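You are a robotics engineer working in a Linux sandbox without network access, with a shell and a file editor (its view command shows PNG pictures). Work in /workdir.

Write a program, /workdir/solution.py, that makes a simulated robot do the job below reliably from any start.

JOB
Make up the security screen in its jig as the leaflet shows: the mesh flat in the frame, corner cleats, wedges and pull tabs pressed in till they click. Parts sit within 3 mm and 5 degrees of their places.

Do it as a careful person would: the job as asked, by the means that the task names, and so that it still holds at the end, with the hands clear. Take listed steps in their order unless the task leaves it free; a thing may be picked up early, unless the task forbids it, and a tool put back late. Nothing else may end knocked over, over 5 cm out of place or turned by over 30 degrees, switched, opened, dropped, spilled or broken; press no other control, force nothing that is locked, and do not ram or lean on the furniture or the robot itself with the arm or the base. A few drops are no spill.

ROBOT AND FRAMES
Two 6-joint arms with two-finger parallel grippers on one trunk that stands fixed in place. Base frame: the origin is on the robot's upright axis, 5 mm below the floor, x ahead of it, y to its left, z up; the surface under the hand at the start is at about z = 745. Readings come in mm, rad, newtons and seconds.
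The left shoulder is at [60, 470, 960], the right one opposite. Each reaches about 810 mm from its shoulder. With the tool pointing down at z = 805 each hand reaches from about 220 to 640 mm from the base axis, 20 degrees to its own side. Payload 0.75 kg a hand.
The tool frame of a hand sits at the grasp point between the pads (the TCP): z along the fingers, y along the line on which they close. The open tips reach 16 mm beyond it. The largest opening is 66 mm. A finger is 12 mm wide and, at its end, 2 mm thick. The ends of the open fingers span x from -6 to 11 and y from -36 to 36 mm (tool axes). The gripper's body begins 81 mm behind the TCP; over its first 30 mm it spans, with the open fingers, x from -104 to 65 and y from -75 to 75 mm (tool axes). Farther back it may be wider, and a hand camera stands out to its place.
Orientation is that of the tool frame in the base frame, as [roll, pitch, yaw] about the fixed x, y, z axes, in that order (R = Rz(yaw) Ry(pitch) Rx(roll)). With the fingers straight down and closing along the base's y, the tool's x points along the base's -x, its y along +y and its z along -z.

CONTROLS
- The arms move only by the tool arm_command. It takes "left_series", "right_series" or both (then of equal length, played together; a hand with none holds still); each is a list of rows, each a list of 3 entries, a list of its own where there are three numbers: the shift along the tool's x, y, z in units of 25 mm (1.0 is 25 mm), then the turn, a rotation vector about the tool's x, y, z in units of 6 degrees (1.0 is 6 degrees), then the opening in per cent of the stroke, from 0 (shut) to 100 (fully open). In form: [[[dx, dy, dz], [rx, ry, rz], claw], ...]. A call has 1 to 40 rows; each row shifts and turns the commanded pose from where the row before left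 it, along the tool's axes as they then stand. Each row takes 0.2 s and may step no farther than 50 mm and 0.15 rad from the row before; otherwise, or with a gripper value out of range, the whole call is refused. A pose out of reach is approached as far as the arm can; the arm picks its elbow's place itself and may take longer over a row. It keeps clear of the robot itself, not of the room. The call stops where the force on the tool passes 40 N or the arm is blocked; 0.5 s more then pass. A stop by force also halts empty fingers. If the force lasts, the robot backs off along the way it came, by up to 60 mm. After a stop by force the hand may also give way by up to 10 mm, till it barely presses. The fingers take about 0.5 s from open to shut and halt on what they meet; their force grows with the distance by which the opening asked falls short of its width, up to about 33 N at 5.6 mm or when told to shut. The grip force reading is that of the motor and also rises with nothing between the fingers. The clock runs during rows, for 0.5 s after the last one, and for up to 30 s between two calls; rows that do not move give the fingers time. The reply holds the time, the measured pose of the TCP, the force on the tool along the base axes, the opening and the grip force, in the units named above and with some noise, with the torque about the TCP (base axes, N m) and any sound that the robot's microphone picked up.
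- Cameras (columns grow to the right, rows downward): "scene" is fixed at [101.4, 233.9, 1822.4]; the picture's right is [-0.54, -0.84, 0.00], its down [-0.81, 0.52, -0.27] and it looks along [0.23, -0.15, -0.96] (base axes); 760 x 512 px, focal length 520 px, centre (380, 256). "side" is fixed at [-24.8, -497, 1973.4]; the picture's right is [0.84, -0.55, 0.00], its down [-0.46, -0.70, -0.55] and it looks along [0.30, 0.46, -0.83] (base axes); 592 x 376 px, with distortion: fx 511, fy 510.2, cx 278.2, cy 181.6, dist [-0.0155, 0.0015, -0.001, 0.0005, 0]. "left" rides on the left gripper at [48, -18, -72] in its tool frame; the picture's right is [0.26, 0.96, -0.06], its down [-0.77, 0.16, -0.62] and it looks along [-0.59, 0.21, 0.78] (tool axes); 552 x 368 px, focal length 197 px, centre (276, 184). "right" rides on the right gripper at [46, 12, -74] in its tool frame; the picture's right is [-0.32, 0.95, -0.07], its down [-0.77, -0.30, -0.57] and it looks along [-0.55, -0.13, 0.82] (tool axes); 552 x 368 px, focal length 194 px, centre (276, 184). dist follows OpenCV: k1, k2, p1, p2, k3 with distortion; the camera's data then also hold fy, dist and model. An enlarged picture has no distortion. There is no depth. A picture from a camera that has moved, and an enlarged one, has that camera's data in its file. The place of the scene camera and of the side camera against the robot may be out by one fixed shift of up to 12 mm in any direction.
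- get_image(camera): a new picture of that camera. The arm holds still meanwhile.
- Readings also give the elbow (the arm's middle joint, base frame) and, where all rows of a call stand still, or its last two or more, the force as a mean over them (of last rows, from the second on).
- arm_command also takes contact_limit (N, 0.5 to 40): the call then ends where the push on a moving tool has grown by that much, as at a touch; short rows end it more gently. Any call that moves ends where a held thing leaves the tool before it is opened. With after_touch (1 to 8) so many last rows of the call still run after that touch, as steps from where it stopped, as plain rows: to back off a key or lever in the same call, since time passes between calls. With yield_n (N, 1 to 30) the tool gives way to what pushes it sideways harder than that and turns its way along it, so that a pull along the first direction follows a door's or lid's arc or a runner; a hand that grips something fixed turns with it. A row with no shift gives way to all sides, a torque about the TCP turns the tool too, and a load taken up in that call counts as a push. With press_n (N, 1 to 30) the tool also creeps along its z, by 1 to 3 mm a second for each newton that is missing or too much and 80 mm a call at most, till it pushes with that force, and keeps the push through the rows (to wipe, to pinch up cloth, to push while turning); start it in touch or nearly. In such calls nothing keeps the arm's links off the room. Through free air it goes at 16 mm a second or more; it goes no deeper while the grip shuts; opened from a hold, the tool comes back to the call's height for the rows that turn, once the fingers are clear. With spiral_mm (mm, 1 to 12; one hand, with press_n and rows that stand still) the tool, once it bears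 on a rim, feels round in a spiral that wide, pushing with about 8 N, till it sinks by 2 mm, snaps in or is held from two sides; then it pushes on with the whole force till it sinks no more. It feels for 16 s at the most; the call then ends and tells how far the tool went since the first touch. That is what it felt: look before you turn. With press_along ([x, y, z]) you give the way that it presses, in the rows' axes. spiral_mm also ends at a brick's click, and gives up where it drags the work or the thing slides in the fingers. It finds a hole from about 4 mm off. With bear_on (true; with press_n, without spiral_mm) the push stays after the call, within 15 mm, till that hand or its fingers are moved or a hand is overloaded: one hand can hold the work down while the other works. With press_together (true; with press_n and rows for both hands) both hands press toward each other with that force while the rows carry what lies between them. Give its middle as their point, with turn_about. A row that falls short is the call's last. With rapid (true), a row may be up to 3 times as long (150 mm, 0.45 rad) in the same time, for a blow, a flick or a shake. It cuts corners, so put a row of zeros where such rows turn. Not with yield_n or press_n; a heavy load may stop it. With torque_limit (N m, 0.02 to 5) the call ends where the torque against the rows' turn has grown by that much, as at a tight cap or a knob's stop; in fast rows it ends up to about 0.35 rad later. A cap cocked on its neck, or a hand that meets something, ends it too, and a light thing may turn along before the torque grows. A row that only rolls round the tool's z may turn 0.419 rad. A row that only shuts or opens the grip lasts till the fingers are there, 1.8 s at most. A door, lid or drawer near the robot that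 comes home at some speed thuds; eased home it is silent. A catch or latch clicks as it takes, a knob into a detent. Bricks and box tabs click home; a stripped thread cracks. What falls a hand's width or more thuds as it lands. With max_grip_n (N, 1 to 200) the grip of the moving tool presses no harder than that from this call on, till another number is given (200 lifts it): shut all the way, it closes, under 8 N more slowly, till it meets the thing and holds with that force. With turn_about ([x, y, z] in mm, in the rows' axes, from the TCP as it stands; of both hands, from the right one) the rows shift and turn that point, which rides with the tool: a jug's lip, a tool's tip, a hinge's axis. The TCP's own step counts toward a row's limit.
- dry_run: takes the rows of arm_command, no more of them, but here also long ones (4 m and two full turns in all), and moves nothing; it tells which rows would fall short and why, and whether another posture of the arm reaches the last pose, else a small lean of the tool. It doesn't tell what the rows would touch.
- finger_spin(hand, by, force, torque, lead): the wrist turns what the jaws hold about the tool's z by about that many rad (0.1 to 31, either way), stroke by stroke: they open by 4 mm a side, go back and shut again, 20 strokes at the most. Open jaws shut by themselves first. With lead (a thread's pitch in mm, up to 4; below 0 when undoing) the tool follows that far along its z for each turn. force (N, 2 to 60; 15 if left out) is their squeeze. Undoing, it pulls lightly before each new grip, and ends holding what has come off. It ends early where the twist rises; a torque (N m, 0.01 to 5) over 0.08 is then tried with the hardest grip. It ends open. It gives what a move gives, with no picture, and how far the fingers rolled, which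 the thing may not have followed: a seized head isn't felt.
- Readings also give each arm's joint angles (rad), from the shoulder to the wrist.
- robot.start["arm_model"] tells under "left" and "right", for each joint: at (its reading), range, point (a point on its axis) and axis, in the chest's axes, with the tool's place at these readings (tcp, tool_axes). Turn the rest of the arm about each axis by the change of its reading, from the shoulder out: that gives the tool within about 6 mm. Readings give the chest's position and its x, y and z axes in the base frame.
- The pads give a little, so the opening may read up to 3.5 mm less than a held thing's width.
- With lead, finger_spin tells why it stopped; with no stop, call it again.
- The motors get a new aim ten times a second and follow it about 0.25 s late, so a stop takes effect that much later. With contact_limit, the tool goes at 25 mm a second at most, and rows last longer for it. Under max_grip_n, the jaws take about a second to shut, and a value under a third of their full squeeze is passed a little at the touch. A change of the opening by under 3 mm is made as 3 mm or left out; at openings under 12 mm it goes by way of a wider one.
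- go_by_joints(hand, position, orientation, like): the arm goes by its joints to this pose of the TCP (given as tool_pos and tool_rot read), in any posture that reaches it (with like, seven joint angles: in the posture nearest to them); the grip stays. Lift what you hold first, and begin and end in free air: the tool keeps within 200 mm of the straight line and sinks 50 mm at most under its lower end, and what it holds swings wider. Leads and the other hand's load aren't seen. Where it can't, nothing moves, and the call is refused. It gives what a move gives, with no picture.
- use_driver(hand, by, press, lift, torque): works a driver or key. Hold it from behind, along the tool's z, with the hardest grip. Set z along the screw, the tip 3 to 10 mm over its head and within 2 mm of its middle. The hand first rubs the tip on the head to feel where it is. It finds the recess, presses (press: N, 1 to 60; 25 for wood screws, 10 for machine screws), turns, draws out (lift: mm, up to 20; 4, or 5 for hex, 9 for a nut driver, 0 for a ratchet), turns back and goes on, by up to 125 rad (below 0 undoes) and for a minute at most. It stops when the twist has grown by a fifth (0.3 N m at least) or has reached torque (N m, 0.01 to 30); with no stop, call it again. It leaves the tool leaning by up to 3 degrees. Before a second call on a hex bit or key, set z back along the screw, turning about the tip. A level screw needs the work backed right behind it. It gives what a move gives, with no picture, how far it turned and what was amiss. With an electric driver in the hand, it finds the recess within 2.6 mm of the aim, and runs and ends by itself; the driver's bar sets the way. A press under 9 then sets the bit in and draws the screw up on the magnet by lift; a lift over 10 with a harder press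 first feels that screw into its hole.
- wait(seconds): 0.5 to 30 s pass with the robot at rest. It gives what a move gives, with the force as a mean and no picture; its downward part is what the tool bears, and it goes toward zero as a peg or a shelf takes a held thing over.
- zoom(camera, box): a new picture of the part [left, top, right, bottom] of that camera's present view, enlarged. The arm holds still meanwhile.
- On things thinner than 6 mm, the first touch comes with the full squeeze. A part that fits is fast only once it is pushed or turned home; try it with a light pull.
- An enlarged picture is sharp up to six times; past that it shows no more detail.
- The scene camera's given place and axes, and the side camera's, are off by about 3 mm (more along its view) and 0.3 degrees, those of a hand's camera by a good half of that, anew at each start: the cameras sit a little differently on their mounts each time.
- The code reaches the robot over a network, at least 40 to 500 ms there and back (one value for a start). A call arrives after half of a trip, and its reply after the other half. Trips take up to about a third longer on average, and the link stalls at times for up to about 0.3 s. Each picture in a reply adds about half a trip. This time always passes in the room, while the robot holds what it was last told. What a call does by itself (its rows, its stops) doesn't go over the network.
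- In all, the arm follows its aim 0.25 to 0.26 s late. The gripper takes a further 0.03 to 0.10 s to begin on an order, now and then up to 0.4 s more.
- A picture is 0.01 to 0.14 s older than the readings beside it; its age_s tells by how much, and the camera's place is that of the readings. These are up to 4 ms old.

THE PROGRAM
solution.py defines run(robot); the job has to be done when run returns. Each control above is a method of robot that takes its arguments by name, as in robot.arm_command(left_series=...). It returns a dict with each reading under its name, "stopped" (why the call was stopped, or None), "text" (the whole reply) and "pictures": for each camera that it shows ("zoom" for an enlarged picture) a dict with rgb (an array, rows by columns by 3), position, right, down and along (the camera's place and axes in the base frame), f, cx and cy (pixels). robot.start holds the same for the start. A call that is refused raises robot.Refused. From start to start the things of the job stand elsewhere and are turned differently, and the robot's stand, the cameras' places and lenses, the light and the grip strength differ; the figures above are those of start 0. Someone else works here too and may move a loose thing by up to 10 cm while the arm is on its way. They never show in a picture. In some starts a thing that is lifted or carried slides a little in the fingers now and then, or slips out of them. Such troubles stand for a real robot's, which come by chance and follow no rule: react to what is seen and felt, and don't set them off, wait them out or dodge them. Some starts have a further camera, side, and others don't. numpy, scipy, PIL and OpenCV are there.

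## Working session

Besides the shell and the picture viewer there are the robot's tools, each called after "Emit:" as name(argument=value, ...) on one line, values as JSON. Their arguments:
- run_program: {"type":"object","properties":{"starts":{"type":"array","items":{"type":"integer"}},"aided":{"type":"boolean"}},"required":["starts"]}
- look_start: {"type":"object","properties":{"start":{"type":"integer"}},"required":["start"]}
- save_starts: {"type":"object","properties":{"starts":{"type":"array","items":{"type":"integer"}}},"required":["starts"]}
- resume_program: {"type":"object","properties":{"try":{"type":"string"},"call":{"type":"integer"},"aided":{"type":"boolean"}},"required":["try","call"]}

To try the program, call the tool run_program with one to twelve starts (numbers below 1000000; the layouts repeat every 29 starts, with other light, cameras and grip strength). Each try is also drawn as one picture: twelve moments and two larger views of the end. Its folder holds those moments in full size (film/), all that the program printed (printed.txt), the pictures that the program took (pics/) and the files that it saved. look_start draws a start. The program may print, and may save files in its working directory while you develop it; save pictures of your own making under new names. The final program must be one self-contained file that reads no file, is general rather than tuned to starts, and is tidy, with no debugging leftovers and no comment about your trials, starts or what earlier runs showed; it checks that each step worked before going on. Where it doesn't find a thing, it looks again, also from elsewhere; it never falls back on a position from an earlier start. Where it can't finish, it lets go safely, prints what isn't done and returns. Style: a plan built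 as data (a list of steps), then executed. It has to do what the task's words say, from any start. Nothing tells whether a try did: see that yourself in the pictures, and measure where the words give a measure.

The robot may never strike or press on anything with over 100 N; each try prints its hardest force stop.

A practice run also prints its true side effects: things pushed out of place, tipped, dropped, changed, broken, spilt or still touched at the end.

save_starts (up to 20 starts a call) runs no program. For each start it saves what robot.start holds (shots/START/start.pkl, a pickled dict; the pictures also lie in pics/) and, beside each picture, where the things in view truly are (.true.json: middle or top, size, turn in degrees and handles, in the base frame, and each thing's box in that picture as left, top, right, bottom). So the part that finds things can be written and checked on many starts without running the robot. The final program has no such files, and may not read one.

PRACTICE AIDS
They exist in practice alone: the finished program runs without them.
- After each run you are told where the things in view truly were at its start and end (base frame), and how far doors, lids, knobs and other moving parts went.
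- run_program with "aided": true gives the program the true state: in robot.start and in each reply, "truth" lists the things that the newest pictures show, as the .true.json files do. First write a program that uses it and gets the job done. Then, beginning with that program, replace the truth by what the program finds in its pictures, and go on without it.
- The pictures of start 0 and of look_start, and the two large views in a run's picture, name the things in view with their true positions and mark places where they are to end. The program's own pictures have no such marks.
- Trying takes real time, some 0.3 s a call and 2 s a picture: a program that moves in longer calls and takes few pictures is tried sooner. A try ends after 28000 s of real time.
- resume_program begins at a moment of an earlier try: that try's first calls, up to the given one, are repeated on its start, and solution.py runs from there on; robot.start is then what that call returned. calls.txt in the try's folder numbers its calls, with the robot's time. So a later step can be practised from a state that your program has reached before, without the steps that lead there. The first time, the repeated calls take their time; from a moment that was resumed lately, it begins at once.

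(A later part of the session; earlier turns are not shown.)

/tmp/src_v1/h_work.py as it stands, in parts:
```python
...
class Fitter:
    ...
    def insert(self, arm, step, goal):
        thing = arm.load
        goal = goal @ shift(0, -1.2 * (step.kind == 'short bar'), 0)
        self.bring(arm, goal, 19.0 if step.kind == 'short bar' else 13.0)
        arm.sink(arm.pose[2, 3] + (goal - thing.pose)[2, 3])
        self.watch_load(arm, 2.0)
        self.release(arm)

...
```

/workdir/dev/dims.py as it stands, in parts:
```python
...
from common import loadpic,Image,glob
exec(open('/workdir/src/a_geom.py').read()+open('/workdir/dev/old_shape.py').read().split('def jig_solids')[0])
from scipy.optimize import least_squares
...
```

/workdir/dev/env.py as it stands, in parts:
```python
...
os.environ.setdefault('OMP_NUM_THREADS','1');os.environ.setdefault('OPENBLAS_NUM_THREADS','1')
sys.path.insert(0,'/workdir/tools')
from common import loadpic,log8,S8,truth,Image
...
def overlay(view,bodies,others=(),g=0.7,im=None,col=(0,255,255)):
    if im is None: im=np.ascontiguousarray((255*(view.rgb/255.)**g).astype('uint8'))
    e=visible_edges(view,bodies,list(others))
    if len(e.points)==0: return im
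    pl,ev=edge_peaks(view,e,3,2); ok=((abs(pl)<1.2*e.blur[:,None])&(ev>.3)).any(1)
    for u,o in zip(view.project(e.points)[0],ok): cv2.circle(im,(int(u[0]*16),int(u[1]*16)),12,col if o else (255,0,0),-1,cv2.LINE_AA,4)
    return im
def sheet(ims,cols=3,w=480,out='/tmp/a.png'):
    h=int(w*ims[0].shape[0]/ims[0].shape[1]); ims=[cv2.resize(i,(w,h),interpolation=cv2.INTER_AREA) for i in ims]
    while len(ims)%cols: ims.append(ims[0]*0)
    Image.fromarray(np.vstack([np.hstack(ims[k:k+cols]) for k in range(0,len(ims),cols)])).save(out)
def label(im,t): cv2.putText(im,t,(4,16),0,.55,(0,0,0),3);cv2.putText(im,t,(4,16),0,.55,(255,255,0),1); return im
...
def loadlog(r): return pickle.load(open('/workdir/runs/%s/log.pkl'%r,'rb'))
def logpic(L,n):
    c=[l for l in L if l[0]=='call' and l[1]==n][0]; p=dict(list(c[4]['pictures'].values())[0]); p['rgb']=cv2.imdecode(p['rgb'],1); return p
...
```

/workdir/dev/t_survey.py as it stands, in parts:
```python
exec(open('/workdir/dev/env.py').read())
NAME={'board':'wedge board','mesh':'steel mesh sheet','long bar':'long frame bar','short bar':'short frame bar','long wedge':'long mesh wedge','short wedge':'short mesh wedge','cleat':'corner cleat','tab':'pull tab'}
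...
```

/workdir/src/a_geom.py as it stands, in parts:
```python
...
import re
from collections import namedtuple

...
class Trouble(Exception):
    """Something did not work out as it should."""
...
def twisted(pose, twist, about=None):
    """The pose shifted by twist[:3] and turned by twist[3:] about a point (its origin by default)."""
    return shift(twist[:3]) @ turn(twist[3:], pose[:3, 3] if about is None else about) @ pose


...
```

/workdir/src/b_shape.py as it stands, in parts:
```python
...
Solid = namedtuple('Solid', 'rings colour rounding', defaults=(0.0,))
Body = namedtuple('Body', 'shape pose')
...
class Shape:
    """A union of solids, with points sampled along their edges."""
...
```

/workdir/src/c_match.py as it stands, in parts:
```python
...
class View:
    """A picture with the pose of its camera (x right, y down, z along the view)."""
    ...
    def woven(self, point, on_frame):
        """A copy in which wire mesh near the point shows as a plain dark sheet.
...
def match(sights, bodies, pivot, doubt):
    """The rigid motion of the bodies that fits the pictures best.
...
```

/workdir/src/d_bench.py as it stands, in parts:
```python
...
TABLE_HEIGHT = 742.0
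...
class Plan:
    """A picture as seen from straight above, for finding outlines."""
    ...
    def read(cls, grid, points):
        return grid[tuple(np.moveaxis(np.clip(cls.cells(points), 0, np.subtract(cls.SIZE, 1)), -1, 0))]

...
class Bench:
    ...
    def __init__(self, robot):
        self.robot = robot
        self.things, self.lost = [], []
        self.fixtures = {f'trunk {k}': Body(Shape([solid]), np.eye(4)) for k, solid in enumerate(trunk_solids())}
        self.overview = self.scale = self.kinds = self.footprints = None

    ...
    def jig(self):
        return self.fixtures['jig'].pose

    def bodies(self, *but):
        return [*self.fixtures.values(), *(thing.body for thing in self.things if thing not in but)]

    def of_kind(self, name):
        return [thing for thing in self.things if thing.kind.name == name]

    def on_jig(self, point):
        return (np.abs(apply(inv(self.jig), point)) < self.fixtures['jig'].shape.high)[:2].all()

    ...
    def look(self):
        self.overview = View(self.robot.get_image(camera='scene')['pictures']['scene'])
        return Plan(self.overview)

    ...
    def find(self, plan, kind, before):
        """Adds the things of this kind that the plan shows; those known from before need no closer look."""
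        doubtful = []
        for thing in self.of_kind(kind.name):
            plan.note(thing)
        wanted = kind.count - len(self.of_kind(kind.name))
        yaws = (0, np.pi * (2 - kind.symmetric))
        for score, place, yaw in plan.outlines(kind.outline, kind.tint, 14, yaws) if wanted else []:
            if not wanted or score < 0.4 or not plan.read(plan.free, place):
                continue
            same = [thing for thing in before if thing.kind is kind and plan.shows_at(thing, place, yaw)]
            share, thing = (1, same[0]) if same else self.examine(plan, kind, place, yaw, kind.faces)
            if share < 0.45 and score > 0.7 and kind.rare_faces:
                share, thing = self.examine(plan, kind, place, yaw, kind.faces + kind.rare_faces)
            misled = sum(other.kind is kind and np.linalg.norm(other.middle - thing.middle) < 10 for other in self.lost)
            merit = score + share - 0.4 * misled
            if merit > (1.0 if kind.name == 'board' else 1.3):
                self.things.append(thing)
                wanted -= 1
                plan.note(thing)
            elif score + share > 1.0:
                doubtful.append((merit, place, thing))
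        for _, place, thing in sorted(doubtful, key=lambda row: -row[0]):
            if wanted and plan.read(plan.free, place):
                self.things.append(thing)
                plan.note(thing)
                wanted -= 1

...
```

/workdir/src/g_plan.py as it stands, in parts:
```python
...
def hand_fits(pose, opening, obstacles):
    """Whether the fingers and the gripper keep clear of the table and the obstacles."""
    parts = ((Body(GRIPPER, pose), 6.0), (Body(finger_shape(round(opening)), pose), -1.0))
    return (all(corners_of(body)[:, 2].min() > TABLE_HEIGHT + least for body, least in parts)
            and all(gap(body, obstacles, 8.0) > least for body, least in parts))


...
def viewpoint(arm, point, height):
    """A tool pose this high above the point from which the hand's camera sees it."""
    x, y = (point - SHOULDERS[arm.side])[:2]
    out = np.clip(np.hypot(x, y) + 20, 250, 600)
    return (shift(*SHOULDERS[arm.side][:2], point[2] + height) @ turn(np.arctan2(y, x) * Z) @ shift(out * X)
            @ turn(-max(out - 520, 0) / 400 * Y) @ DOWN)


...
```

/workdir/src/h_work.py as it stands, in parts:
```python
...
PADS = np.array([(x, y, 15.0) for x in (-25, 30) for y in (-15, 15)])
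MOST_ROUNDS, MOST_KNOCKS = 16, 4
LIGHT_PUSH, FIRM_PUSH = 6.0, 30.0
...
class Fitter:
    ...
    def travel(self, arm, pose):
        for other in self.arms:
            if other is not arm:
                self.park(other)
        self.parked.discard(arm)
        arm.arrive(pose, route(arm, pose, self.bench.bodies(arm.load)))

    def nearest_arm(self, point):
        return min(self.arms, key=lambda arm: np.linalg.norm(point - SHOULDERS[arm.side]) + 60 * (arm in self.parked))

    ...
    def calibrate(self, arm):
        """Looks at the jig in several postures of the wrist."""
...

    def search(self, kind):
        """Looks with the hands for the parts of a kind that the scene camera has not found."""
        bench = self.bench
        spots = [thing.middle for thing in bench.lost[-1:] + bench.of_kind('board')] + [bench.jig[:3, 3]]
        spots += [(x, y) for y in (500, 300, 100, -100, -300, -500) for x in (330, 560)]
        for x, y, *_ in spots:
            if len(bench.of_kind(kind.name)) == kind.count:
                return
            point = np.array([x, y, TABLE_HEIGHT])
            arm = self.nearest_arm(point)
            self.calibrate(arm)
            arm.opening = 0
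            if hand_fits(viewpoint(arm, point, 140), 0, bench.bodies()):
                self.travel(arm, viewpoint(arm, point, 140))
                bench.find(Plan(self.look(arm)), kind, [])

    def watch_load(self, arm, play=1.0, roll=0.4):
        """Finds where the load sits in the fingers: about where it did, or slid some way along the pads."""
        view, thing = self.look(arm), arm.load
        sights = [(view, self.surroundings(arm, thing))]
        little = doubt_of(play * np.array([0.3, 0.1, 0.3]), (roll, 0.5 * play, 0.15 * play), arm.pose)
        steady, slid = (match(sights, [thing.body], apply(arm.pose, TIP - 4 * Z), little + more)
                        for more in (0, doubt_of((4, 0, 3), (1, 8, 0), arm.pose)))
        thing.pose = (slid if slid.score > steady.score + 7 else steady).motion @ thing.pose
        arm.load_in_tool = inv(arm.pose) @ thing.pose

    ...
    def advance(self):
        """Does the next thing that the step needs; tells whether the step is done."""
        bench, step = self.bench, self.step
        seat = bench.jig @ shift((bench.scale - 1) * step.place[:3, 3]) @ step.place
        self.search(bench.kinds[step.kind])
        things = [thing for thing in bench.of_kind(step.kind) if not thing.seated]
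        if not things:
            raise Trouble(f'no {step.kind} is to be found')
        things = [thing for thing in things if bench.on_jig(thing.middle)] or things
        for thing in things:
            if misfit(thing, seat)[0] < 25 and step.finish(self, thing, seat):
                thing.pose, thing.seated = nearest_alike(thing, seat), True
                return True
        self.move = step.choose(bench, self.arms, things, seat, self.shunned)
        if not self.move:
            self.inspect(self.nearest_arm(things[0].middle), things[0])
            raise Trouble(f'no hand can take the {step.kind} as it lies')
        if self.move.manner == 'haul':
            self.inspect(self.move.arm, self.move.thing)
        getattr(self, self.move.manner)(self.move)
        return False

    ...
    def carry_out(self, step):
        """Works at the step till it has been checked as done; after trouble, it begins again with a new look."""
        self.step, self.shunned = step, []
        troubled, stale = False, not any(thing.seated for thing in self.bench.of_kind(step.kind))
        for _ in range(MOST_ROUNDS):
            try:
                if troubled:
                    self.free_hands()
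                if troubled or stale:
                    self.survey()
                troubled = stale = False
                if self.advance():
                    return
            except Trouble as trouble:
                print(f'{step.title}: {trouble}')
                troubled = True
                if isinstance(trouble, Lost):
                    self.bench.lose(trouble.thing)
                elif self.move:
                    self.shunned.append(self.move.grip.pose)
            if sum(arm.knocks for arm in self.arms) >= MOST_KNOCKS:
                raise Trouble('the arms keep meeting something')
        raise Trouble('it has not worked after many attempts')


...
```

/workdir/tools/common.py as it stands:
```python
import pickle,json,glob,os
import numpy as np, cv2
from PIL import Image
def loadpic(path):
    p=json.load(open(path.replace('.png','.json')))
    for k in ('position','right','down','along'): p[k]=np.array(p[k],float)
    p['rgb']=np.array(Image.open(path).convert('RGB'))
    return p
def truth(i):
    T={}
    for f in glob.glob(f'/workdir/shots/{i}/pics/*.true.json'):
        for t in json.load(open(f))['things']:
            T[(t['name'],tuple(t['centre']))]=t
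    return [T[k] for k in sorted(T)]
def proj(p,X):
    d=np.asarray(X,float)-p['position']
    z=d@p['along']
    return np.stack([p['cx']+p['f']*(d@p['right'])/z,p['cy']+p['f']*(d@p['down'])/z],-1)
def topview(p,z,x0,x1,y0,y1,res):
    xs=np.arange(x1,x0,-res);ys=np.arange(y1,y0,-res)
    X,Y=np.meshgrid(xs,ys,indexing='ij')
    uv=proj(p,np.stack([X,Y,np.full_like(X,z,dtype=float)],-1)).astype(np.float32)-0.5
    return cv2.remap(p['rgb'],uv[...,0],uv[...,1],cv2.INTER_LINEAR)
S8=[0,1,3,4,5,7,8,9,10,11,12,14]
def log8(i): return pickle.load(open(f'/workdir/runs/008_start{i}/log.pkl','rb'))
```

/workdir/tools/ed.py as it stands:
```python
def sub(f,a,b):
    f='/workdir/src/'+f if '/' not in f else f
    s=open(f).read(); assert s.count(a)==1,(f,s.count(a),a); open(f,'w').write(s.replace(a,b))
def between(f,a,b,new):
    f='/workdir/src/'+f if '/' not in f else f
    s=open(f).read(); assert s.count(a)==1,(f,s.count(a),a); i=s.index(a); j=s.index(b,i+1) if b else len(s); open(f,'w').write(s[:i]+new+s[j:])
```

```bash
cd /workdir && cat > /tmp/e2.py <<'EOF'
import sys; sys.path.insert(0,'/workdir/tools')
from ed import *
sub('d_bench.py','''            merit = score + share - 0.4 * misled
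            if merit > (1.0 if kind.name == 'board' else 1.3):
''','''            merit = score + 2 * share - 0.2 * misled
            if merit > 1.1 if kind.name == 'board' else merit > 2.0 and score > 0.7 and not misled:
''')
sub('d_bench.py',"            elif score + share > 1.0:\n","            elif merit > 1.8 - 0.15 * self.vain_searches[kind.name]:\n")
sub('d_bench.py',"        self.things, self.lost = [], []\n","        self.things, self.lost, self.vain_searches = [], [], Counter()\n")
sub('a_geom.py',"from collections import namedtuple","from collections import Counter, namedtuple")
between('h_work.py','    def search(','    def watch_load','''    def search(self, kind):
        """The loose parts of a kind; if the scene camera has found none, the hands look for one."""
        bench = self.bench
        spots = [thing.middle for thing in bench.lost[-1:] + bench.of_kind('board')] + [bench.jig[:3, 3]]
        spots += [(x, y) for y in (500, 300, 100, -100, -300, -480) for x in (330, 540)]
        for x, y, *_ in spots:
            point = np.array([x, y, TABLE_HEIGHT])
            arm = self.nearest_arm(point)
            if not bench.loose(kind.name) and hand_fits(viewpoint(arm, point, 140), 0, bench.bodies()):
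                self.calibrate(arm)
                arm.opening = 0
                self.travel(arm, viewpoint(arm, point, 140))
                bench.find(Plan(self.look(arm)), kind, [])
        if not bench.loose(kind.name):
            bench.vain_searches[kind.name] += 1
            raise Trouble(f'no {kind.name} is to be found')
        return bench.loose(kind.name)

''')
sub('h_work.py','''        self.search(bench.kinds[step.kind])
        things = [thing for thing in bench.of_kind(step.kind) if not thing.seated]
        if not things:
            raise Trouble(f'no {step.kind} is to be found')
''','''        things = self.search(bench.kinds[step.kind])
''')
sub('h_work.py','''        raise Trouble('it has not worked after many attempts')''','''            if self.bench.vain_searches[step.kind] >= MOST_SEARCHES:
                break
        raise Trouble('it has not worked after many attempts')''')
sub('h_work.py',"MOST_ROUNDS, MOST_KNOCKS = 16, 4","MOST_ROUNDS, MOST_KNOCKS, MOST_SEARCHES = 16, 4, 4")
sub('d_bench.py','''    def on_jig(self, point):''','''    def loose(self, name):
        return [thing for thing in self.of_kind(name) if not thing.seated]

    def on_jig(self, point):''')
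EOF
python3 /tmp/e2.py; (python3 dev/t_survey.py 3 > /tmp/o1 2>&1 & python3 dev/t_survey.py 11 > /tmp/o2 2>&1; wait; cat /tmp/o1 /tmp/o2);  (python3 dev/t_plan.py 0 1 3 4 5 7 > /tmp/o1 2>&1 & python3 dev/t_plan.py 8 9 10 11 12 14 > /tmp/o2 2>&1; wait; cat /tmp/o1 /tmp/o2)
```

```text
start 3 t 3.7 16.9 n 16 zooms 20
start 11 t 3.6 34.9 n 15 zooms 43
0 LB:l LB:l SB:l SB:l C:l C:l C:l C:l M:r[76. -0.]95.0y+1 LW:l3 LW:r SW:r SW:l3 T:r_l T:r_r 10s
1 LB:l4 LB:l SB:l SB:l^r C:l C:r C:l C:l M:XXX LW:r_l LW:r SW:r SW:r_l T:l T:l_l_r 15s
3 LB:l LB:l SB:l SB:l C:l C:l C:l C:l M:r[ 73. -19.]69.0y+1 LW:r LW:r SW:r SW:r_l T:l T:l 8s
4 LB:l3 LB:l SB:l SB:l~l^r C:l C:r C:r C:l M:r[74. -0.]89.0y+1 LW:r3 LW:r SW:r SW:r_l T:l T:l^r 12s
5 LB:l_r LB:l_r SB:l SB:l^r C:r4 C:r C:r C:l M:r[74. -0.]84.0y+1 LW:r LW:r SW:r SW:r T:l_r T:l_r 16s
7 LB:l^r6 LB:l~l SB:l SB:l^r C:l C:l_r C:l_r C:l M:r[ 83. -21.]70.0y+1 LW:r3 LW:r SW:r SW:r_l T:l T:r_r 22s
8 LB:l3 LB:l SB:l SB:l^r C:l C:r4 C:l C:l M:r[ 81. -21.]78.0y+1 LW:r_l LW:r SW:r SW:r_l_l_l_l_l_ T:l T:r 63s
9 LB:l LB:l SB:l SB:l C:l C:l4 C:l C:l M:r[ 83. -21.]78.0y+1 LW:r_l LW:r4 SW:r SW:r_l T:l T:l_l 14s
10 LB:l_r LB:l SB:l SB:l^r C:l3 C:r C:r C:l M:XXX LW:r LW:r SW:r SW:r T:r T:l_r 8s
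11 LB:l3 LB:l SB:l SB:l^r C:l C:r C:r C:l M:r[78. -0.]91.0y+1 LW:r3 LW:r SW:r SW: T:l3 T:l_r 6s
12 LB:l LB:l SB:l SB:l^r C:l C:r C:l C:l M:r[ 80. -20.]77.0y+1 LW:r LW:r7 SW:r SW:r_l T:l T:r_r 10s
14 LB:l^r LB:l SB:l SB:l^r C:l C:r C:r C:l M:r[80. -0.]83.0y+1 LW:r LW:r SW:r SW:r T:l_l T:l_l_r 19s
```

```bash
cd /workdir && python3 tools/build.py dev/dbg.py dev/rec.py && df -h . | tail -1 && du -sh runs runs/016_start3 && cat tools/build.py
```

```text
2035 lines
/dev/vda        252G  2.8G   79G   4% /
1.3G	runs
import sys,glob
src=''.join(open(f).read() for f in sorted(glob.glob('/workdir/src/*.py')))
for f in sys.argv[1:]: src+='\n\n'+open(f).read()
compile(src,'solution.py','exec'); open('/workdir/solution.py','w').write(src); print(len(src.splitlines()),'lines')
```

Emit:
run_program(starts=[0,4,5,7,9,11,12,14], aided=true)

```text
start 0: the program ran to its end; ended at 1187 s after 615 calls; force stops 0; side effects: none; picture: runs/018_start0/film.png
truly, at the start (base frame, mm): long frame bar middle [675.0, 393.0, 752.0], turned 54.0 degrees; short frame bar middle [364.0, 419.0, 752.0], turned -74.0 degrees; long frame bar middle [510.0, 473.0, 752.0], turned -66.0 degrees; short frame bar middle [299.0, 354.0, 752.0], turned -75.0 degrees; steel mesh sheet middle [523.0, -199.0, 772.0], turned -80.0 degrees; corner cleat middle [291.0, 573.0, 753.0], turned 123.0 degrees; long mesh wedge middle [398.0, -228.0, 761.0], turned -85.0 degrees; corner cleat middle [224.0, 391.0, 753.0], turned 1.0 degrees; short mesh wedge middle [314.0, -235.0, 761.0], turned 95.0 degrees; pull tab middle [292.0, -8.0, 752.0], turned -11.0 degrees; corner cleat middle [287.0, 169.0, 753.0], turned 87.0 degrees; long mesh wedge middle [356.0, -231.0, 761.0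], turned -85.0 degrees; corner cleat middle [252.0, 77.0, 753.0], turned 25.0 degrees; short mesh wedge middle [473.0, -66.0, 752.0], turned 3.0 degrees; pull tab middle [294.0, -72.0, 752.0], turned -77.0 degrees; wedge board middle [335.0, -233.0, 753.0], turned -85.0 degrees
truly, at the end (base frame, mm): long frame bar middle [383.0, 96.0, 764.0], turned -85.0 degrees; short frame bar middle [446.0, 205.0, 764.0], turned -175.0 degrees; long frame bar middle [527.0, 110.0, 764.0], turned 95.0 degrees; short frame bar middle [465.0, 1.0, 764.0], turned 5.0 degrees; steel mesh sheet middle [455.0, 102.0, 771.0], turned -86.0 degrees; corner cleat middle [530.0, 13.0, 771.0], turned 5.0 degrees; long mesh wedge middle [398.0, -228.0, 761.0], turned -85.0 degrees; corner cleat middle [381.0, 193.0, 771.0], turned -175.0 degrees; short mesh wedge middle [314.0, -235.0, 761.0], turned 95.0 degrees; pull tab middle [292.0, -8.0, 752.0], turned -11.0 degrees; corner cleat middle [513.0, 205.0, 771.0], turned 95.0 degrees; long mesh wedge middle [356.0, -231.0, 761.0], turned -85.0 degrees; corner cleat middle [398.0, 1.0, 771.0], turned -85.0 degrees; short mesh wedge middle [473.0, -66.0, 752.0], turned 3.0 degrees; pull tab middle [294.0, -72.0, 752.0], turned -77.0 degrees; pull handle box middle [375.0, -853.0, 758.0], turned -87.0 degrees
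mesh: the mesh is not to be seen on the frame
mesh: no mesh is to be found
mesh: no mesh is to be found
mesh: the mesh is not where it was
mesh: no mesh is to be found
mesh: the mesh is not where it was
mesh: no mesh is to be found
Giving up: it has not worked after many attempts.
Not done: mesh, far long wedge, near long wedge, right short wedge, left short wedge, left pull tab, right pull tab

start 4: the program ran to its end; ended at 1648 s after 812 calls; force stops 1, the hardest at 46 N; side effects: none; picture: runs/018_start4/film.png
truly, at the start (base frame, mm): long frame bar middle [470.0, 408.0, 744.0], turned 97.0 degrees; short frame bar middle [675.0, 153.0, 744.0], turned -81.0 degrees; long frame bar middle [583.0, 329.0, 744.0], turned -83.0 degrees; short frame bar middle [390.0, 325.0, 744.0], turned -112.0 degrees; steel mesh sheet middle [614.0, -211.0, 764.0], turned -116.0 degrees; corner cleat middle [334.0, -138.0, 745.0], turned 22.0 degrees; long mesh wedge middle [448.0, -315.0, 753.0], turned -98.0 degrees; corner cleat middle [362.0, 144.0, 745.0], turned 30.0 degrees; short mesh wedge middle [464.0, -153.0, 744.0], turned -174.0 degrees; pull tab middle [308.0, 203.0, 744.0], turned -114.0 degrees; corner cleat middle [376.0, 26.0, 745.0], turned -98.0 degrees; long mesh wedge middle [410.0, -295.0, 753.0], turned -97.0 degrees; corner cleat middle [304.0, 44.0, 745.0], turned 77.0 degrees; short mesh wedge middle [328.0, -285.0, 753.0], turned 83.0 degrees; pull tab middle [339.0, 466.0, 744.0], turned 124.0 degrees; wedge board middle [389.0, -293.0, 745.0], turned -97.0 degrees
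truly, at the end (base frame, mm): long frame bar middle [579.0, 15.0, 756.0], turned 89.0 degrees; short frame bar middle [506.0, -84.0, 756.0], turned -1.0 degrees; long frame bar middle [438.0, 17.0, 756.0], turned -91.0 degrees; short frame bar middle [510.0, 116.0, 756.0], turned 179.0 degrees; steel mesh sheet middle [506.0, 23.0, 763.0], turned -89.0 degrees; corner cleat middle [442.0, -78.0, 763.0], turned -91.0 degrees; long mesh wedge middle [448.0, -315.0, 753.0], turned -98.0 degrees; corner cleat middle [575.0, 109.0, 763.0], turned 89.0 degrees; short mesh wedge middle [464.0, -153.0, 744.0], turned -174.0 degrees; pull tab middle [308.0, 203.0, 744.0], turned -114.0 degrees; corner cleat middle [445.0, 111.0, 763.0], turned 179.0 degrees; long mesh wedge middle [410.0, -295.0, 753.0], turned -97.0 degrees; corner cleat middle [571.0, -80.0, 763.0], turned -1.0 degrees; short mesh wedge middle [328.0, -285.0, 753.0], turned 83.0 degrees; pull tab middle [339.0, 466.0, 744.0], turned 124.0 degrees; pull handle box middle [327.0, -927.0, 751.0], turned -93.0 degrees
far long bar: the long bar is not where it was
far long bar: the long bar does not go in
mesh: the mesh is not to be seen on the frame
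mesh: no mesh is to be found
mesh: no mesh is to be found
mesh: no mesh is to be found
mesh: the mesh is not where it was
mesh: the mesh is not to be seen on the frame
mesh: no mesh is to be found
Giving up: it has not worked after many attempts.
Not done: mesh, far long wedge, near long wedge, right short wedge, left short wedge, left pull tab, right pull tab

start 5: the program crashed; ended at 1267 s after 668 calls; force stops 0; side effects: none; picture: runs/018_start5/film.png
truly, at the start (base frame, mm): long frame bar middle [448.0, 195.0, 746.0], turned -101.0 degrees; short frame bar middle [573.0, 142.0, 746.0], turned 93.0 degrees; long frame bar middle [505.0, 220.0, 746.0], turned 79.0 degrees; short frame bar middle [634.0, 198.0, 746.0], turned -77.0 degrees; steel mesh sheet middle [586.0, -474.0, 766.0], turned 70.0 degrees; corner cleat middle [428.0, 47.0, 746.0], turned -55.0 degrees; long mesh wedge middle [407.0, -451.0, 755.0], turned -103.0 degrees; corner cleat middle [388.0, 247.0, 746.0], turned -97.0 degrees; short mesh wedge middle [408.0, -305.0, 746.0], turned 176.0 degrees; pull tab middle [379.0, 413.0, 745.0], turned 39.0 degrees; corner cleat middle [331.0, -192.0, 746.0], turned 88.0 degrees; long mesh wedge middle [367.0, -442.0, 755.0], turned -103.0 degrees; corner cleat middle [343.0, -47.0, 746.0], turned -60.0 degrees; short mesh wedge middle [298.0, -298.0, 746.0], turned -127.0 degrees; pull tab middle [359.0, 115.0, 745.0], turned 73.0 degrees
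truly, at the end (base frame, mm): long frame bar middle [587.0, -145.0, 757.0], turned 84.0 degrees; short frame bar middle [528.0, -37.0, 757.0], turned 174.0 degrees; long frame bar middle [447.0, -130.0, 757.0], turned -96.0 degrees; short frame bar middle [506.0, -237.0, 757.0], turned -6.0 degrees; steel mesh sheet middle [517.0, -141.0, 764.0], turned 83.0 degrees; corner cleat middle [442.0, -225.0, 765.0], turned -97.0 degrees; long mesh wedge middle [407.0, -451.0, 755.0], turned -103.0 degrees; corner cleat middle [463.0, -36.0, 765.0], turned 174.0 degrees; short mesh wedge middle [408.0, -305.0, 746.0], turned 176.0 degrees; pull tab middle [379.0, 413.0, 745.0], turned 39.0 degrees; corner cleat middle [592.0, -50.0, 765.0], turned 84.0 degrees; long mesh wedge middle [367.0, -442.0, 755.0], turned -103.0 degrees; corner cleat middle [571.0, -238.0, 765.0], turned -6.0 degrees; short mesh wedge middle [298.0, -298.0, 746.0], turned -127.0 degrees; pull tab middle [380.0, 121.0, 745.0], turned 64.0 degrees; leaflet middle [791.0, -145.0, 870.0], turned -108.0 degrees
right short bar: the right arm does not come to rest where it should
right short bar: the short bar slipped out of the fingers
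near left cleat: the left arm does not come to rest where it should
mesh: the mesh is not to be seen on the frame
Traceback (most recent call last):
  File "solution.py", line 2034, in run
    try: _run(Rec(robot))
         ~~~~^^^^^^^^^^^^
  File "solution.py", line 1929, in run
    fitter.carry_out(step)
    ~~~~~~~~~~~~~~~~^^^^^^
  File "solution.py", line 1983, in carry_out
    note('STEP',k,step.title); _co(f,step); save_state(f)
                               ~~~^^^^^^^^
  File "solution.py", line 1876, in carry_out
    if self.advance():
       ~~~~~~~~~~~~^^
  File "solution.py", line 1835, in advance
    things = self.search(bench.kinds[step.kind])
  File "solution.py", line 1612, in search
    bench.find(Plan(self.look(arm)), kind, [])
    ~~~~~~~~~~^^^^^^^^^^^^^^^^^^^^^^^^^^^^^^^^
  File "solution.py", line 845, in find
    share, thing = (1, same[0]) if same else self.examine(plan, kind, place, yaw, kind.faces)
                                             ~~~~~~~~~~~~^^^^^^^^^^^^^^^^^^^^^^^^^^^^^^^^^^^^
  File "solution.py", line 818, in examine
    view = self.prepared(view, kind, [x, y, floor])
  File "solution.py", line 716, in prepared
    return view.woven(point, self.on_jig(point)) if kind.name == 'mesh' else view
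           ~~~~~~~~~~^^^^^^^^^^^^^^^^^^^^^^^^^^^
  File "solution.py", line 2011, in woven
    def woven(s,*a): v=_wo(s,*a); v.wov=a; return v
                       ~~~^^^^^^
  File "solution.py", line 339, in woven
    patch = np.ones([int(WIRE_PITCH * self.focal / self.project(point)[1] / 2) * 2 + 3] * 2)
ValueError: negative dimensions are not allowed

start 7: the program ran to its end; ended at 487 s after 252 calls; force stops 0; side effects: none; picture: runs/018_start7/film.png
truly, at the start (base frame, mm): long frame bar middle [736.0, 373.0, 748.0], turned -104.0 degrees; short frame bar middle [539.0, 334.0, 748.0], turned -85.0 degrees; long frame bar middle [609.0, 249.0, 748.0], turned -91.0 degrees; short frame bar middle [469.0, 275.0, 748.0], turned -94.0 degrees; steel mesh sheet middle [599.0, -322.0, 769.0], turned -89.0 degrees; corner cleat middle [457.0, 420.0, 749.0], turned 173.0 degrees; long mesh wedge middle [497.0, -350.0, 758.0], turned -93.0 degrees; corner cleat middle [377.0, 320.0, 749.0], turned 94.0 degrees; short mesh wedge middle [353.0, -191.0, 748.0], turned 64.0 degrees; pull tab middle [502.0, 171.0, 747.0], turned -153.0 degrees; corner cleat middle [377.0, 198.0, 749.0], turned -108.0 degrees; long mesh wedge middle [452.0, -348.0, 758.0], turned -93.0 degrees; corner cleat middle [386.0, 77.0, 749.0], turned 167.0 degrees; short mesh wedge middle [311.0, -357.0, 748.0], turned 86.0 degrees; pull tab middle [360.0, -74.0, 747.0], turned 84.0 degrees; wedge board middle [429.0, -347.0, 749.0], turned -93.0 degrees
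truly, at the end (base frame, mm): long frame bar middle [736.0, 373.0, 748.0], turned -104.0 degrees; short frame bar middle [539.0, 334.0, 748.0], turned -85.0 degrees; long frame bar middle [526.0, -71.0, 761.0], turned -5.0 degrees; short frame bar middle [469.0, 275.0, 748.0], turned -94.0 degrees; steel mesh sheet middle [599.0, -322.0, 769.0], turned -89.0 degrees; corner cleat middle [457.0, 420.0, 749.0], turned 173.0 degrees; long mesh wedge middle [497.0, -350.0, 758.0], turned -93.0 degrees; corner cleat middle [377.0, 320.0, 749.0], turned 94.0 degrees; short mesh wedge middle [353.0, -191.0, 748.0], turned 64.0 degrees; pull tab middle [502.0, 171.0, 747.0], turned -153.0 degrees; corner cleat middle [377.0, 198.0, 749.0], turned -108.0 degrees; long mesh wedge middle [452.0, -348.0, 758.0], turned -93.0 degrees; corner cleat middle [344.0, 43.0, 749.0], turned 171.0 degrees; short mesh wedge middle [311.0, -357.0, 748.0], turned 86.0 degrees; pull tab middle [360.0, -80.0, 747.0], turned 83.0 degrees
far long bar: the long bar slipped out of the fingers
far long bar: the arm cannot get the long bar there as it is held
far long bar: no hand can take the long bar as it lies
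far long bar: no hand can take the long bar as it lies
far long bar: no hand can take the long bar as it lies
far long bar: no hand can take the long bar as it lies
far long bar: no hand can take the long bar as it lies
Giving up: it has not worked after many attempts.
Not done: far long bar, near long bar, left short bar, right short bar, far left cleat, far right cleat, near right cleat, near left cleat, mesh, far long wedge, near long wedge, right short wedge, left short wedge, left pull tab, right pull tab

start 9: the program ran to its end; ended at 1148 s after 573 calls; force stops 0; side effects: none; picture: runs/018_start9/film.png
truly, at the start (base frame, mm): long frame bar middle [465.0, 392.0, 743.0], turned 105.0 degrees; short frame bar middle [550.0, 469.0, 743.0], turned 94.0 degrees; long frame bar middle [628.0, 418.0, 743.0], turned -92.0 degrees; short frame bar middle [371.0, 507.0, 743.0], turned 106.0 degrees; steel mesh sheet middle [558.0, -196.0, 761.0], turned -78.0 degrees; corner cleat middle [268.0, 503.0, 744.0], turned -48.0 degrees; long mesh wedge middle [450.0, -239.0, 754.0], turned -85.0 degrees; corner cleat middle [389.0, 299.0, 744.0], turned -87.0 degrees; short mesh wedge middle [360.0, -247.0, 754.0], turned 95.0 degrees; pull tab middle [353.0, 87.0, 743.0], turned -150.0 degrees; corner cleat middle [301.0, 310.0, 744.0], turned -58.0 degrees; long mesh wedge middle [657.0, -118.0, 744.0], turned 85.0 degrees; corner cleat middle [311.0, 15.0, 744.0], turned 93.0 degrees; short mesh wedge middle [315.0, -251.0, 754.0], turned 95.0 degrees; pull tab middle [312.0, 190.0, 743.0], turned -111.0 degrees; wedge board middle [382.0, -245.0, 745.0], turned -85.0 degrees
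truly, at the end (base frame, mm): long frame bar middle [576.0, 110.0, 756.0], turned 95.0 degrees; short frame bar middle [488.0, 213.0, 756.0], turned -175.0 degrees; long frame bar middle [421.0, 95.0, 756.0], turned -85.0 degrees; short frame bar middle [509.0, -8.0, 756.0], turned 5.0 degrees; steel mesh sheet middle [494.0, 98.0, 765.0], turned -86.0 degrees; corner cleat middle [417.0, 200.0, 764.0], turned -174.0 degrees; long mesh wedge middle [450.0, -239.0, 754.0], turned -85.0 degrees; corner cleat middle [579.0, 5.0, 764.0], turned 5.0 degrees; short mesh wedge middle [360.0, -247.0, 754.0], turned 95.0 degrees; pull tab middle [353.0, 87.0, 743.0], turned -150.0 degrees; corner cleat middle [436.0, -8.0, 764.0], turned -85.0 degrees; long mesh wedge middle [657.0, -118.0, 744.0], turned 85.0 degrees; corner cleat middle [560.0, 213.0, 764.0], turned 95.0 degrees; short mesh wedge middle [315.0, -251.0, 754.0], turned 95.0 degrees; pull tab middle [312.0, 190.0, 743.0], turned -111.0 degrees; pull handle box middle [419.0, -854.0, 750.0], turned -87.0 degrees
mesh: the mesh is not to be seen on the frame
mesh: no mesh is to be found
mesh: no mesh is to be found
mesh: no mesh is to be found
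mesh: no mesh is to be found
Giving up: it has not worked after many attempts.
Not done: mesh, far long wedge, near long wedge, right short wedge, left short wedge, left pull tab, right pull tab

start 11: the program ran to its end; ended at 1481 s after 880 calls; force stops 2, the hardest at 44 N; side effects: none; picture: runs/018_start11/film.png
truly, at the start (base frame, mm): long frame bar middle [642.0, 349.0, 742.0], turned 55.0 degrees; short frame bar middle [478.0, 296.0, 742.0], turned -83.0 degrees; long frame bar middle [406.0, 342.0, 742.0], turned 84.0 degrees; short frame bar middle [549.0, 399.0, 742.0], turned -87.0 degrees; steel mesh sheet middle [583.0, -217.0, 764.0], turned 78.0 degrees; corner cleat middle [335.0, -135.0, 743.0], turned 41.0 degrees; long mesh wedge middle [464.0, -252.0, 752.0], turned -87.0 degrees; corner cleat middle [320.0, 298.0, 743.0], turned -75.0 degrees; short mesh wedge middle [379.0, -264.0, 752.0], turned -88.0 degrees; pull tab middle [325.0, 107.0, 742.0], turned 46.0 degrees; corner cleat middle [328.0, 175.0, 743.0], turned 169.0 degrees; long mesh wedge middle [421.0, -258.0, 752.0], turned -87.0 degrees; corner cleat middle [373.0, -17.0, 743.0], turned -151.0 degrees; short mesh wedge middle [284.0, -188.0, 743.0], turned -89.0 degrees; pull tab middle [317.0, 388.0, 742.0], turned -54.0 degrees; wedge board middle [400.0, -263.0, 744.0], turned -87.0 degrees
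truly, at the end (base frame, mm): long frame bar middle [443.0, 14.0, 755.0], turned -89.0 degrees; short frame bar middle [515.0, 121.0, 755.0], turned -179.0 degrees; long frame bar middle [591.0, 18.0, 755.0], turned 91.0 degrees; short frame bar middle [519.0, -89.0, 755.0], turned 1.0 degrees; steel mesh sheet middle [517.0, 17.0, 761.0], turned 91.0 degrees; corner cleat middle [587.0, -81.0, 762.0], turned 1.0 degrees; long mesh wedge middle [464.0, -252.0, 752.0], turned -87.0 degrees; corner cleat middle [583.0, 117.0, 762.0], turned 91.0 degrees; short mesh wedge middle [379.0, -264.0, 752.0], turned -88.0 degrees; pull tab middle [325.0, 107.0, 742.0], turned 46.0 degrees; corner cleat middle [447.0, 114.0, 762.0], turned -179.0 degrees; long mesh wedge middle [421.0, -258.0, 752.0], turned -87.0 degrees; corner cleat middle [452.0, -84.0, 762.0], turned -89.0 degrees; short mesh wedge middle [284.0, -188.0, 743.0], turned -89.0 degrees; pull tab middle [317.0, 388.0, 742.0], turned -54.0 degrees; pull handle box middle [372.0, -933.0, 750.0], turned -91.0 degrees
far long bar: the arm cannot get the long bar there as it is held
far long bar: the long bar slipped out of the fingers
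far long bar: the long bar slipped out of the fingers
right short bar: the short bar slipped out of the fingers
mesh: the mesh is not to be seen on the frame
mesh: no mesh is to be found
mesh: no mesh is to be found
mesh: the mesh is not where it was
mesh: no mesh is to be found
mesh: no mesh is to be found
Giving up: it has not worked after many attempts.
Not done: mesh, far long wedge, near long wedge, right short wedge, left short wedge, left pull tab, right pull tab

start 12: the program ran to its end; ended at 1240 s after 598 calls; force stops 1, the hardest at 40 N; side effects: none; picture: runs/018_start12/film.png
truly, at the start (base frame, mm): long frame bar middle [654.0, 299.0, 742.0], turned -107.0 degrees; short frame bar middle [425.0, 299.0, 742.0], turned -98.0 degrees; long frame bar middle [356.0, 318.0, 742.0], turned 89.0 degrees; short frame bar middle [526.0, 303.0, 742.0], turned -78.0 degrees; steel mesh sheet middle [596.0, -310.0, 764.0], turned 107.0 degrees; corner cleat middle [321.0, 479.0, 743.0], turned 169.0 degrees; long mesh wedge middle [452.0, -293.0, 752.0], turned -66.0 degrees; corner cleat middle [297.0, 316.0, 743.0], turned -110.0 degrees; short mesh wedge middle [343.0, -263.0, 752.0], turned 113.0 degrees; pull tab middle [312.0, 125.0, 742.0], turned -35.0 degrees; corner cleat middle [325.0, -54.0, 743.0], turned -18.0 degrees; long mesh wedge middle [611.0, -143.0, 742.0], turned 14.0 degrees; corner cleat middle [349.0, 34.0, 743.0], turned -119.0 degrees; short mesh wedge middle [331.0, -346.0, 752.0], turned -66.0 degrees; pull tab middle [328.0, -162.0, 742.0], turned 115.0 degrees; wedge board middle [392.0, -320.0, 743.0], turned -66.0 degrees
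truly, at the end (base frame, mm): long frame bar middle [417.0, -2.0, 755.0], turned -85.0 degrees; short frame bar middle [482.0, 111.0, 755.0], turned -174.0 degrees; long frame bar middle [567.0, 12.0, 755.0], turned 95.0 degrees; short frame bar middle [502.0, -102.0, 755.0], turned 5.0 degrees; steel mesh sheet middle [492.0, -44.0, 768.0], turned 83.0 degrees; corner cleat middle [414.0, 98.0, 763.0], turned -174.0 degrees; long mesh wedge middle [452.0, -293.0, 752.0], turned -66.0 degrees; corner cleat middle [551.0, 112.0, 763.0], turned 96.0 degrees; short mesh wedge middle [343.0, -263.0, 752.0], turned 113.0 degrees; pull tab middle [312.0, 125.0, 742.0], turned -35.0 degrees; corner cleat middle [570.0, -89.0, 762.0], turned 5.0 degrees; long mesh wedge middle [611.0, -143.0, 742.0], turned 14.0 degrees; corner cleat middle [432.0, -102.0, 762.0], turned -85.0 degrees; short mesh wedge middle [331.0, -346.0, 752.0], turned -66.0 degrees; pull tab middle [328.0, -162.0, 742.0], turned 115.0 degrees
mesh: the mesh is not to be seen on the frame
mesh: no mesh is to be found
mesh: no mesh is to be found
mesh: no mesh is to be found
mesh: the mesh is not where it was
mesh: no mesh is to be found
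Giving up: it has not worked after many attempts.
Not done: mesh, far long wedge, near long wedge, right short wedge, left short wedge, left pull tab, right pull tab

start 14: the program crashed; ended at 1002 s after 550 calls; force stops 0; side effects: none; picture: runs/018_start14/film.png
truly, at the start (base frame, mm): long frame bar middle [629.0, 203.0, 742.0], turned -116.0 degrees; short frame bar middle [462.0, 268.0, 742.0], turned -108.0 degrees; long frame bar middle [524.0, 201.0, 742.0], turned 67.0 degrees; short frame bar middle [372.0, 239.0, 742.0], turned -87.0 degrees; steel mesh sheet middle [508.0, -443.0, 763.0], turned 91.0 degrees; corner cleat middle [322.0, 388.0, 742.0], turned 19.0 degrees; long mesh wedge middle [463.0, -263.0, 742.0], turned -7.0 degrees; corner cleat middle [308.0, 174.0, 742.0], turned 178.0 degrees; short mesh wedge middle [279.0, -394.0, 752.0], turned 76.0 degrees; pull tab middle [291.0, -34.0, 741.0], turned -109.0 degrees; corner cleat middle [253.0, -141.0, 742.0], turned -107.0 degrees; long mesh wedge middle [320.0, -416.0, 752.0], turned -104.0 degrees; corner cleat middle [251.0, -243.0, 742.0], turned -113.0 degrees; short mesh wedge middle [298.0, -210.0, 742.0], turned 85.0 degrees; pull tab middle [311.0, 116.0, 741.0], turned 3.0 degrees; wedge board middle [301.0, -400.0, 743.0], turned -104.0 degrees
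truly, at the end (base frame, mm): long frame bar middle [380.0, -80.0, 754.0], turned -97.0 degrees; short frame bar middle [468.0, 18.0, 754.0], turned 173.0 degrees; long frame bar middle [530.0, -99.0, 754.0], turned 83.0 degrees; short frame bar middle [442.0, -196.0, 754.0], turned -7.0 degrees; steel mesh sheet middle [455.0, -95.0, 761.0], turned 83.0 degrees; corner cleat middle [398.0, 20.0, 762.0], turned 173.0 degrees; long mesh wedge middle [463.0, -263.0, 742.0], turned -7.0 degrees; corner cleat middle [536.0, 3.0, 762.0], turned 83.0 degrees; short mesh wedge middle [279.0, -394.0, 752.0], turned 76.0 degrees; pull tab middle [291.0, -34.0, 741.0], turned -109.0 degrees; corner cleat middle [512.0, -198.0, 762.0], turned -7.0 degrees; long mesh wedge middle [320.0, -416.0, 752.0], turned -104.0 degrees; corner cleat middle [374.0, -182.0, 762.0], turned -97.0 degrees; short mesh wedge middle [298.0, -210.0, 742.0], turned 85.0 degrees; pull tab middle [311.0, 116.0, 741.0], turned 3.0 degrees; leaflet middle [761.0, -110.0, 869.0], turned -98.0 degrees
far long bar: the long bar does not go in
mesh: the mesh is not to be seen on the frame
mesh: no mesh is to be found
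Traceback (most recent call last):
  File "solution.py", line 2034, in run
    try: _run(Rec(robot))
         ~~~~^^^^^^^^^^^^
  File "solution.py", line 1929, in run
    fitter.carry_out(step)
    ~~~~~~~~~~~~~~~~^^^^^^
  File "solution.py", line 1983, in carry_out
    note('STEP',k,step.title); _co(f,step); save_state(f)
                               ~~~^^^^^^^^
  File "solution.py", line 1876, in carry_out
    if self.advance():
       ~~~~~~~~~~~~^^
  File "solution.py", line 1835, in advance
    things = self.search(bench.kinds[step.kind])
  File "solution.py", line 1612, in search
    bench.find(Plan(self.look(arm)), kind, [])
    ~~~~~~~~~~^^^^^^^^^^^^^^^^^^^^^^^^^^^^^^^^
  File "solution.py", line 845, in find
    share, thing = (1, same[0]) if same else self.examine(plan, kind, place, yaw, kind.faces)
                                             ~~~~~~~~~~~~^^^^^^^^^^^^^^^^^^^^^^^^^^^^^^^^^^^^
  File "solution.py", line 818, in examine
    view = self.prepared(view, kind, [x, y, floor])
  File "solution.py", line 716, in prepared
    return view.woven(point, self.on_jig(point)) if kind.name == 'mesh' else view
           ~~~~~~~~~~^^^^^^^^^^^^^^^^^^^^^^^^^^^
  File "solution.py", line 2011, in woven
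    def woven(s,*a): v=_wo(s,*a); v.wov=a; return v
                       ~~~^^^^^^
  File "solution.py", line 339, in woven
    patch = np.ones([int(WIRE_PITCH * self.focal / self.project(point)[1] / 2) * 2 + 3] * 2)
ValueError: negative dimensions are not allowed
```

```bash
cd /workdir && cat >> dev/env.py <<'EOF'
class Replay:
    def __init__(s,r):
        s.L=loadlog(r); s.S=[l[1] for l in s.L if l[0]=='shapes'][0]; s.cache={}; s.M=[]; n=0
        for l in s.L:
            if l[0]=='call': n=l[1]
            if l[0]=='match': s.M.append((n,l))
    def shape(s,k):
        if k not in s.cache: s.cache[k]=Shape([Solid(*x) for x in s.S[k][0]],s.S[k][1])
        return s.cache[k]
    def B(s,bs): return [Body(s.shape(k),p.astype(float)) for k,p in bs]
    def args(s,l):
        sights,bodies,pivot,doubt=l[5]; out=[]
        for n,w,pose,o in sights:
            v=View(logpic(s.L,n),pose); out.append((v.woven(*w) if w else v,s.B(o)))
        return out,s.B(bodies),pivot,doubt
    def pick(s,who,a=0,b=1e9): return [(n,l) for n,l in s.M if a<=n<=b and re.search(who,l[1])]
    def draw(s,n,l,again=False,k=0,filt=False):
        sights,bodies,pivot,doubt=s.args(l)
        if again: m=match(sights,bodies,pivot,doubt); M,sh=m.motion,m.share
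        else: M,sh=twisted(np.eye(4),l[4],pivot),l[2]
        v,o=sights[k]
        return label(overlay(v,[Body(b.shape,M@b.pose) for b in bodies],o,im=np.ascontiguousarray((v.smooth*1.5).clip(0,255).astype('u1')) if filt else None),'%d %s %.2f'%(n,l[1],sh))
EOF
cat > tools/rep.py <<'EOF'
exec(open('/workdir/dev/env.py').read())
# usage: rep.py filter run:calls ...   (flag r: match again)
ims=[]; again='r' in sys.argv
for a in sys.argv[2:]:
    if ':' not in a: continue
    R=Replay(a.split(':')[0].replace('s','_start'))
    for c in a.split(':')[1].split(','):
        seen=set()
        for n,l in R.pick(sys.argv[1],int(c.split('-')[0]),int(c.split('-')[-1])):
            if n not in seen or 'a' in sys.argv: ims+=[R.draw(n,l,again,k) for k in range(len(l[5][0]))]
            seen.add(n)
cols=2 if len(ims) in(1,2,4) else 3 if len(ims)<=9 else 4
sheet(ims[:16],cols,min(552,1400//cols))
EOF
cat > /tmp/m2.py <<'EOF'
exec(open('/workdir/dev/env.py').read())
ims=[]
for i in (0,11,9):
    R=Replay('018_start%d'%i); n,l=R.pick('watch_sheet')[0]; print(i,n,l[2],l[3],l[4])
    ims+=[R.draw(n,l,False,0),R.draw(n,l,False,1),R.draw(n,l,False,0,True)]
sheet(ims,3,480)
EOF
python3 /tmp/m2.py
```

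```text
0 317 2.4712537332351407e-33 7.611461498364233e-31 [0. 0. 0. 0. 0. 0.]
11 596 1.0625286700143215e-33 3.166335436642678e-31 [ 0.  0.  0.  0.  0. -0.]
9 366 1.1017191051904917e-35 3.404312035038619e-33 [ 0.  0.  0. -0. -0. -0.]
```

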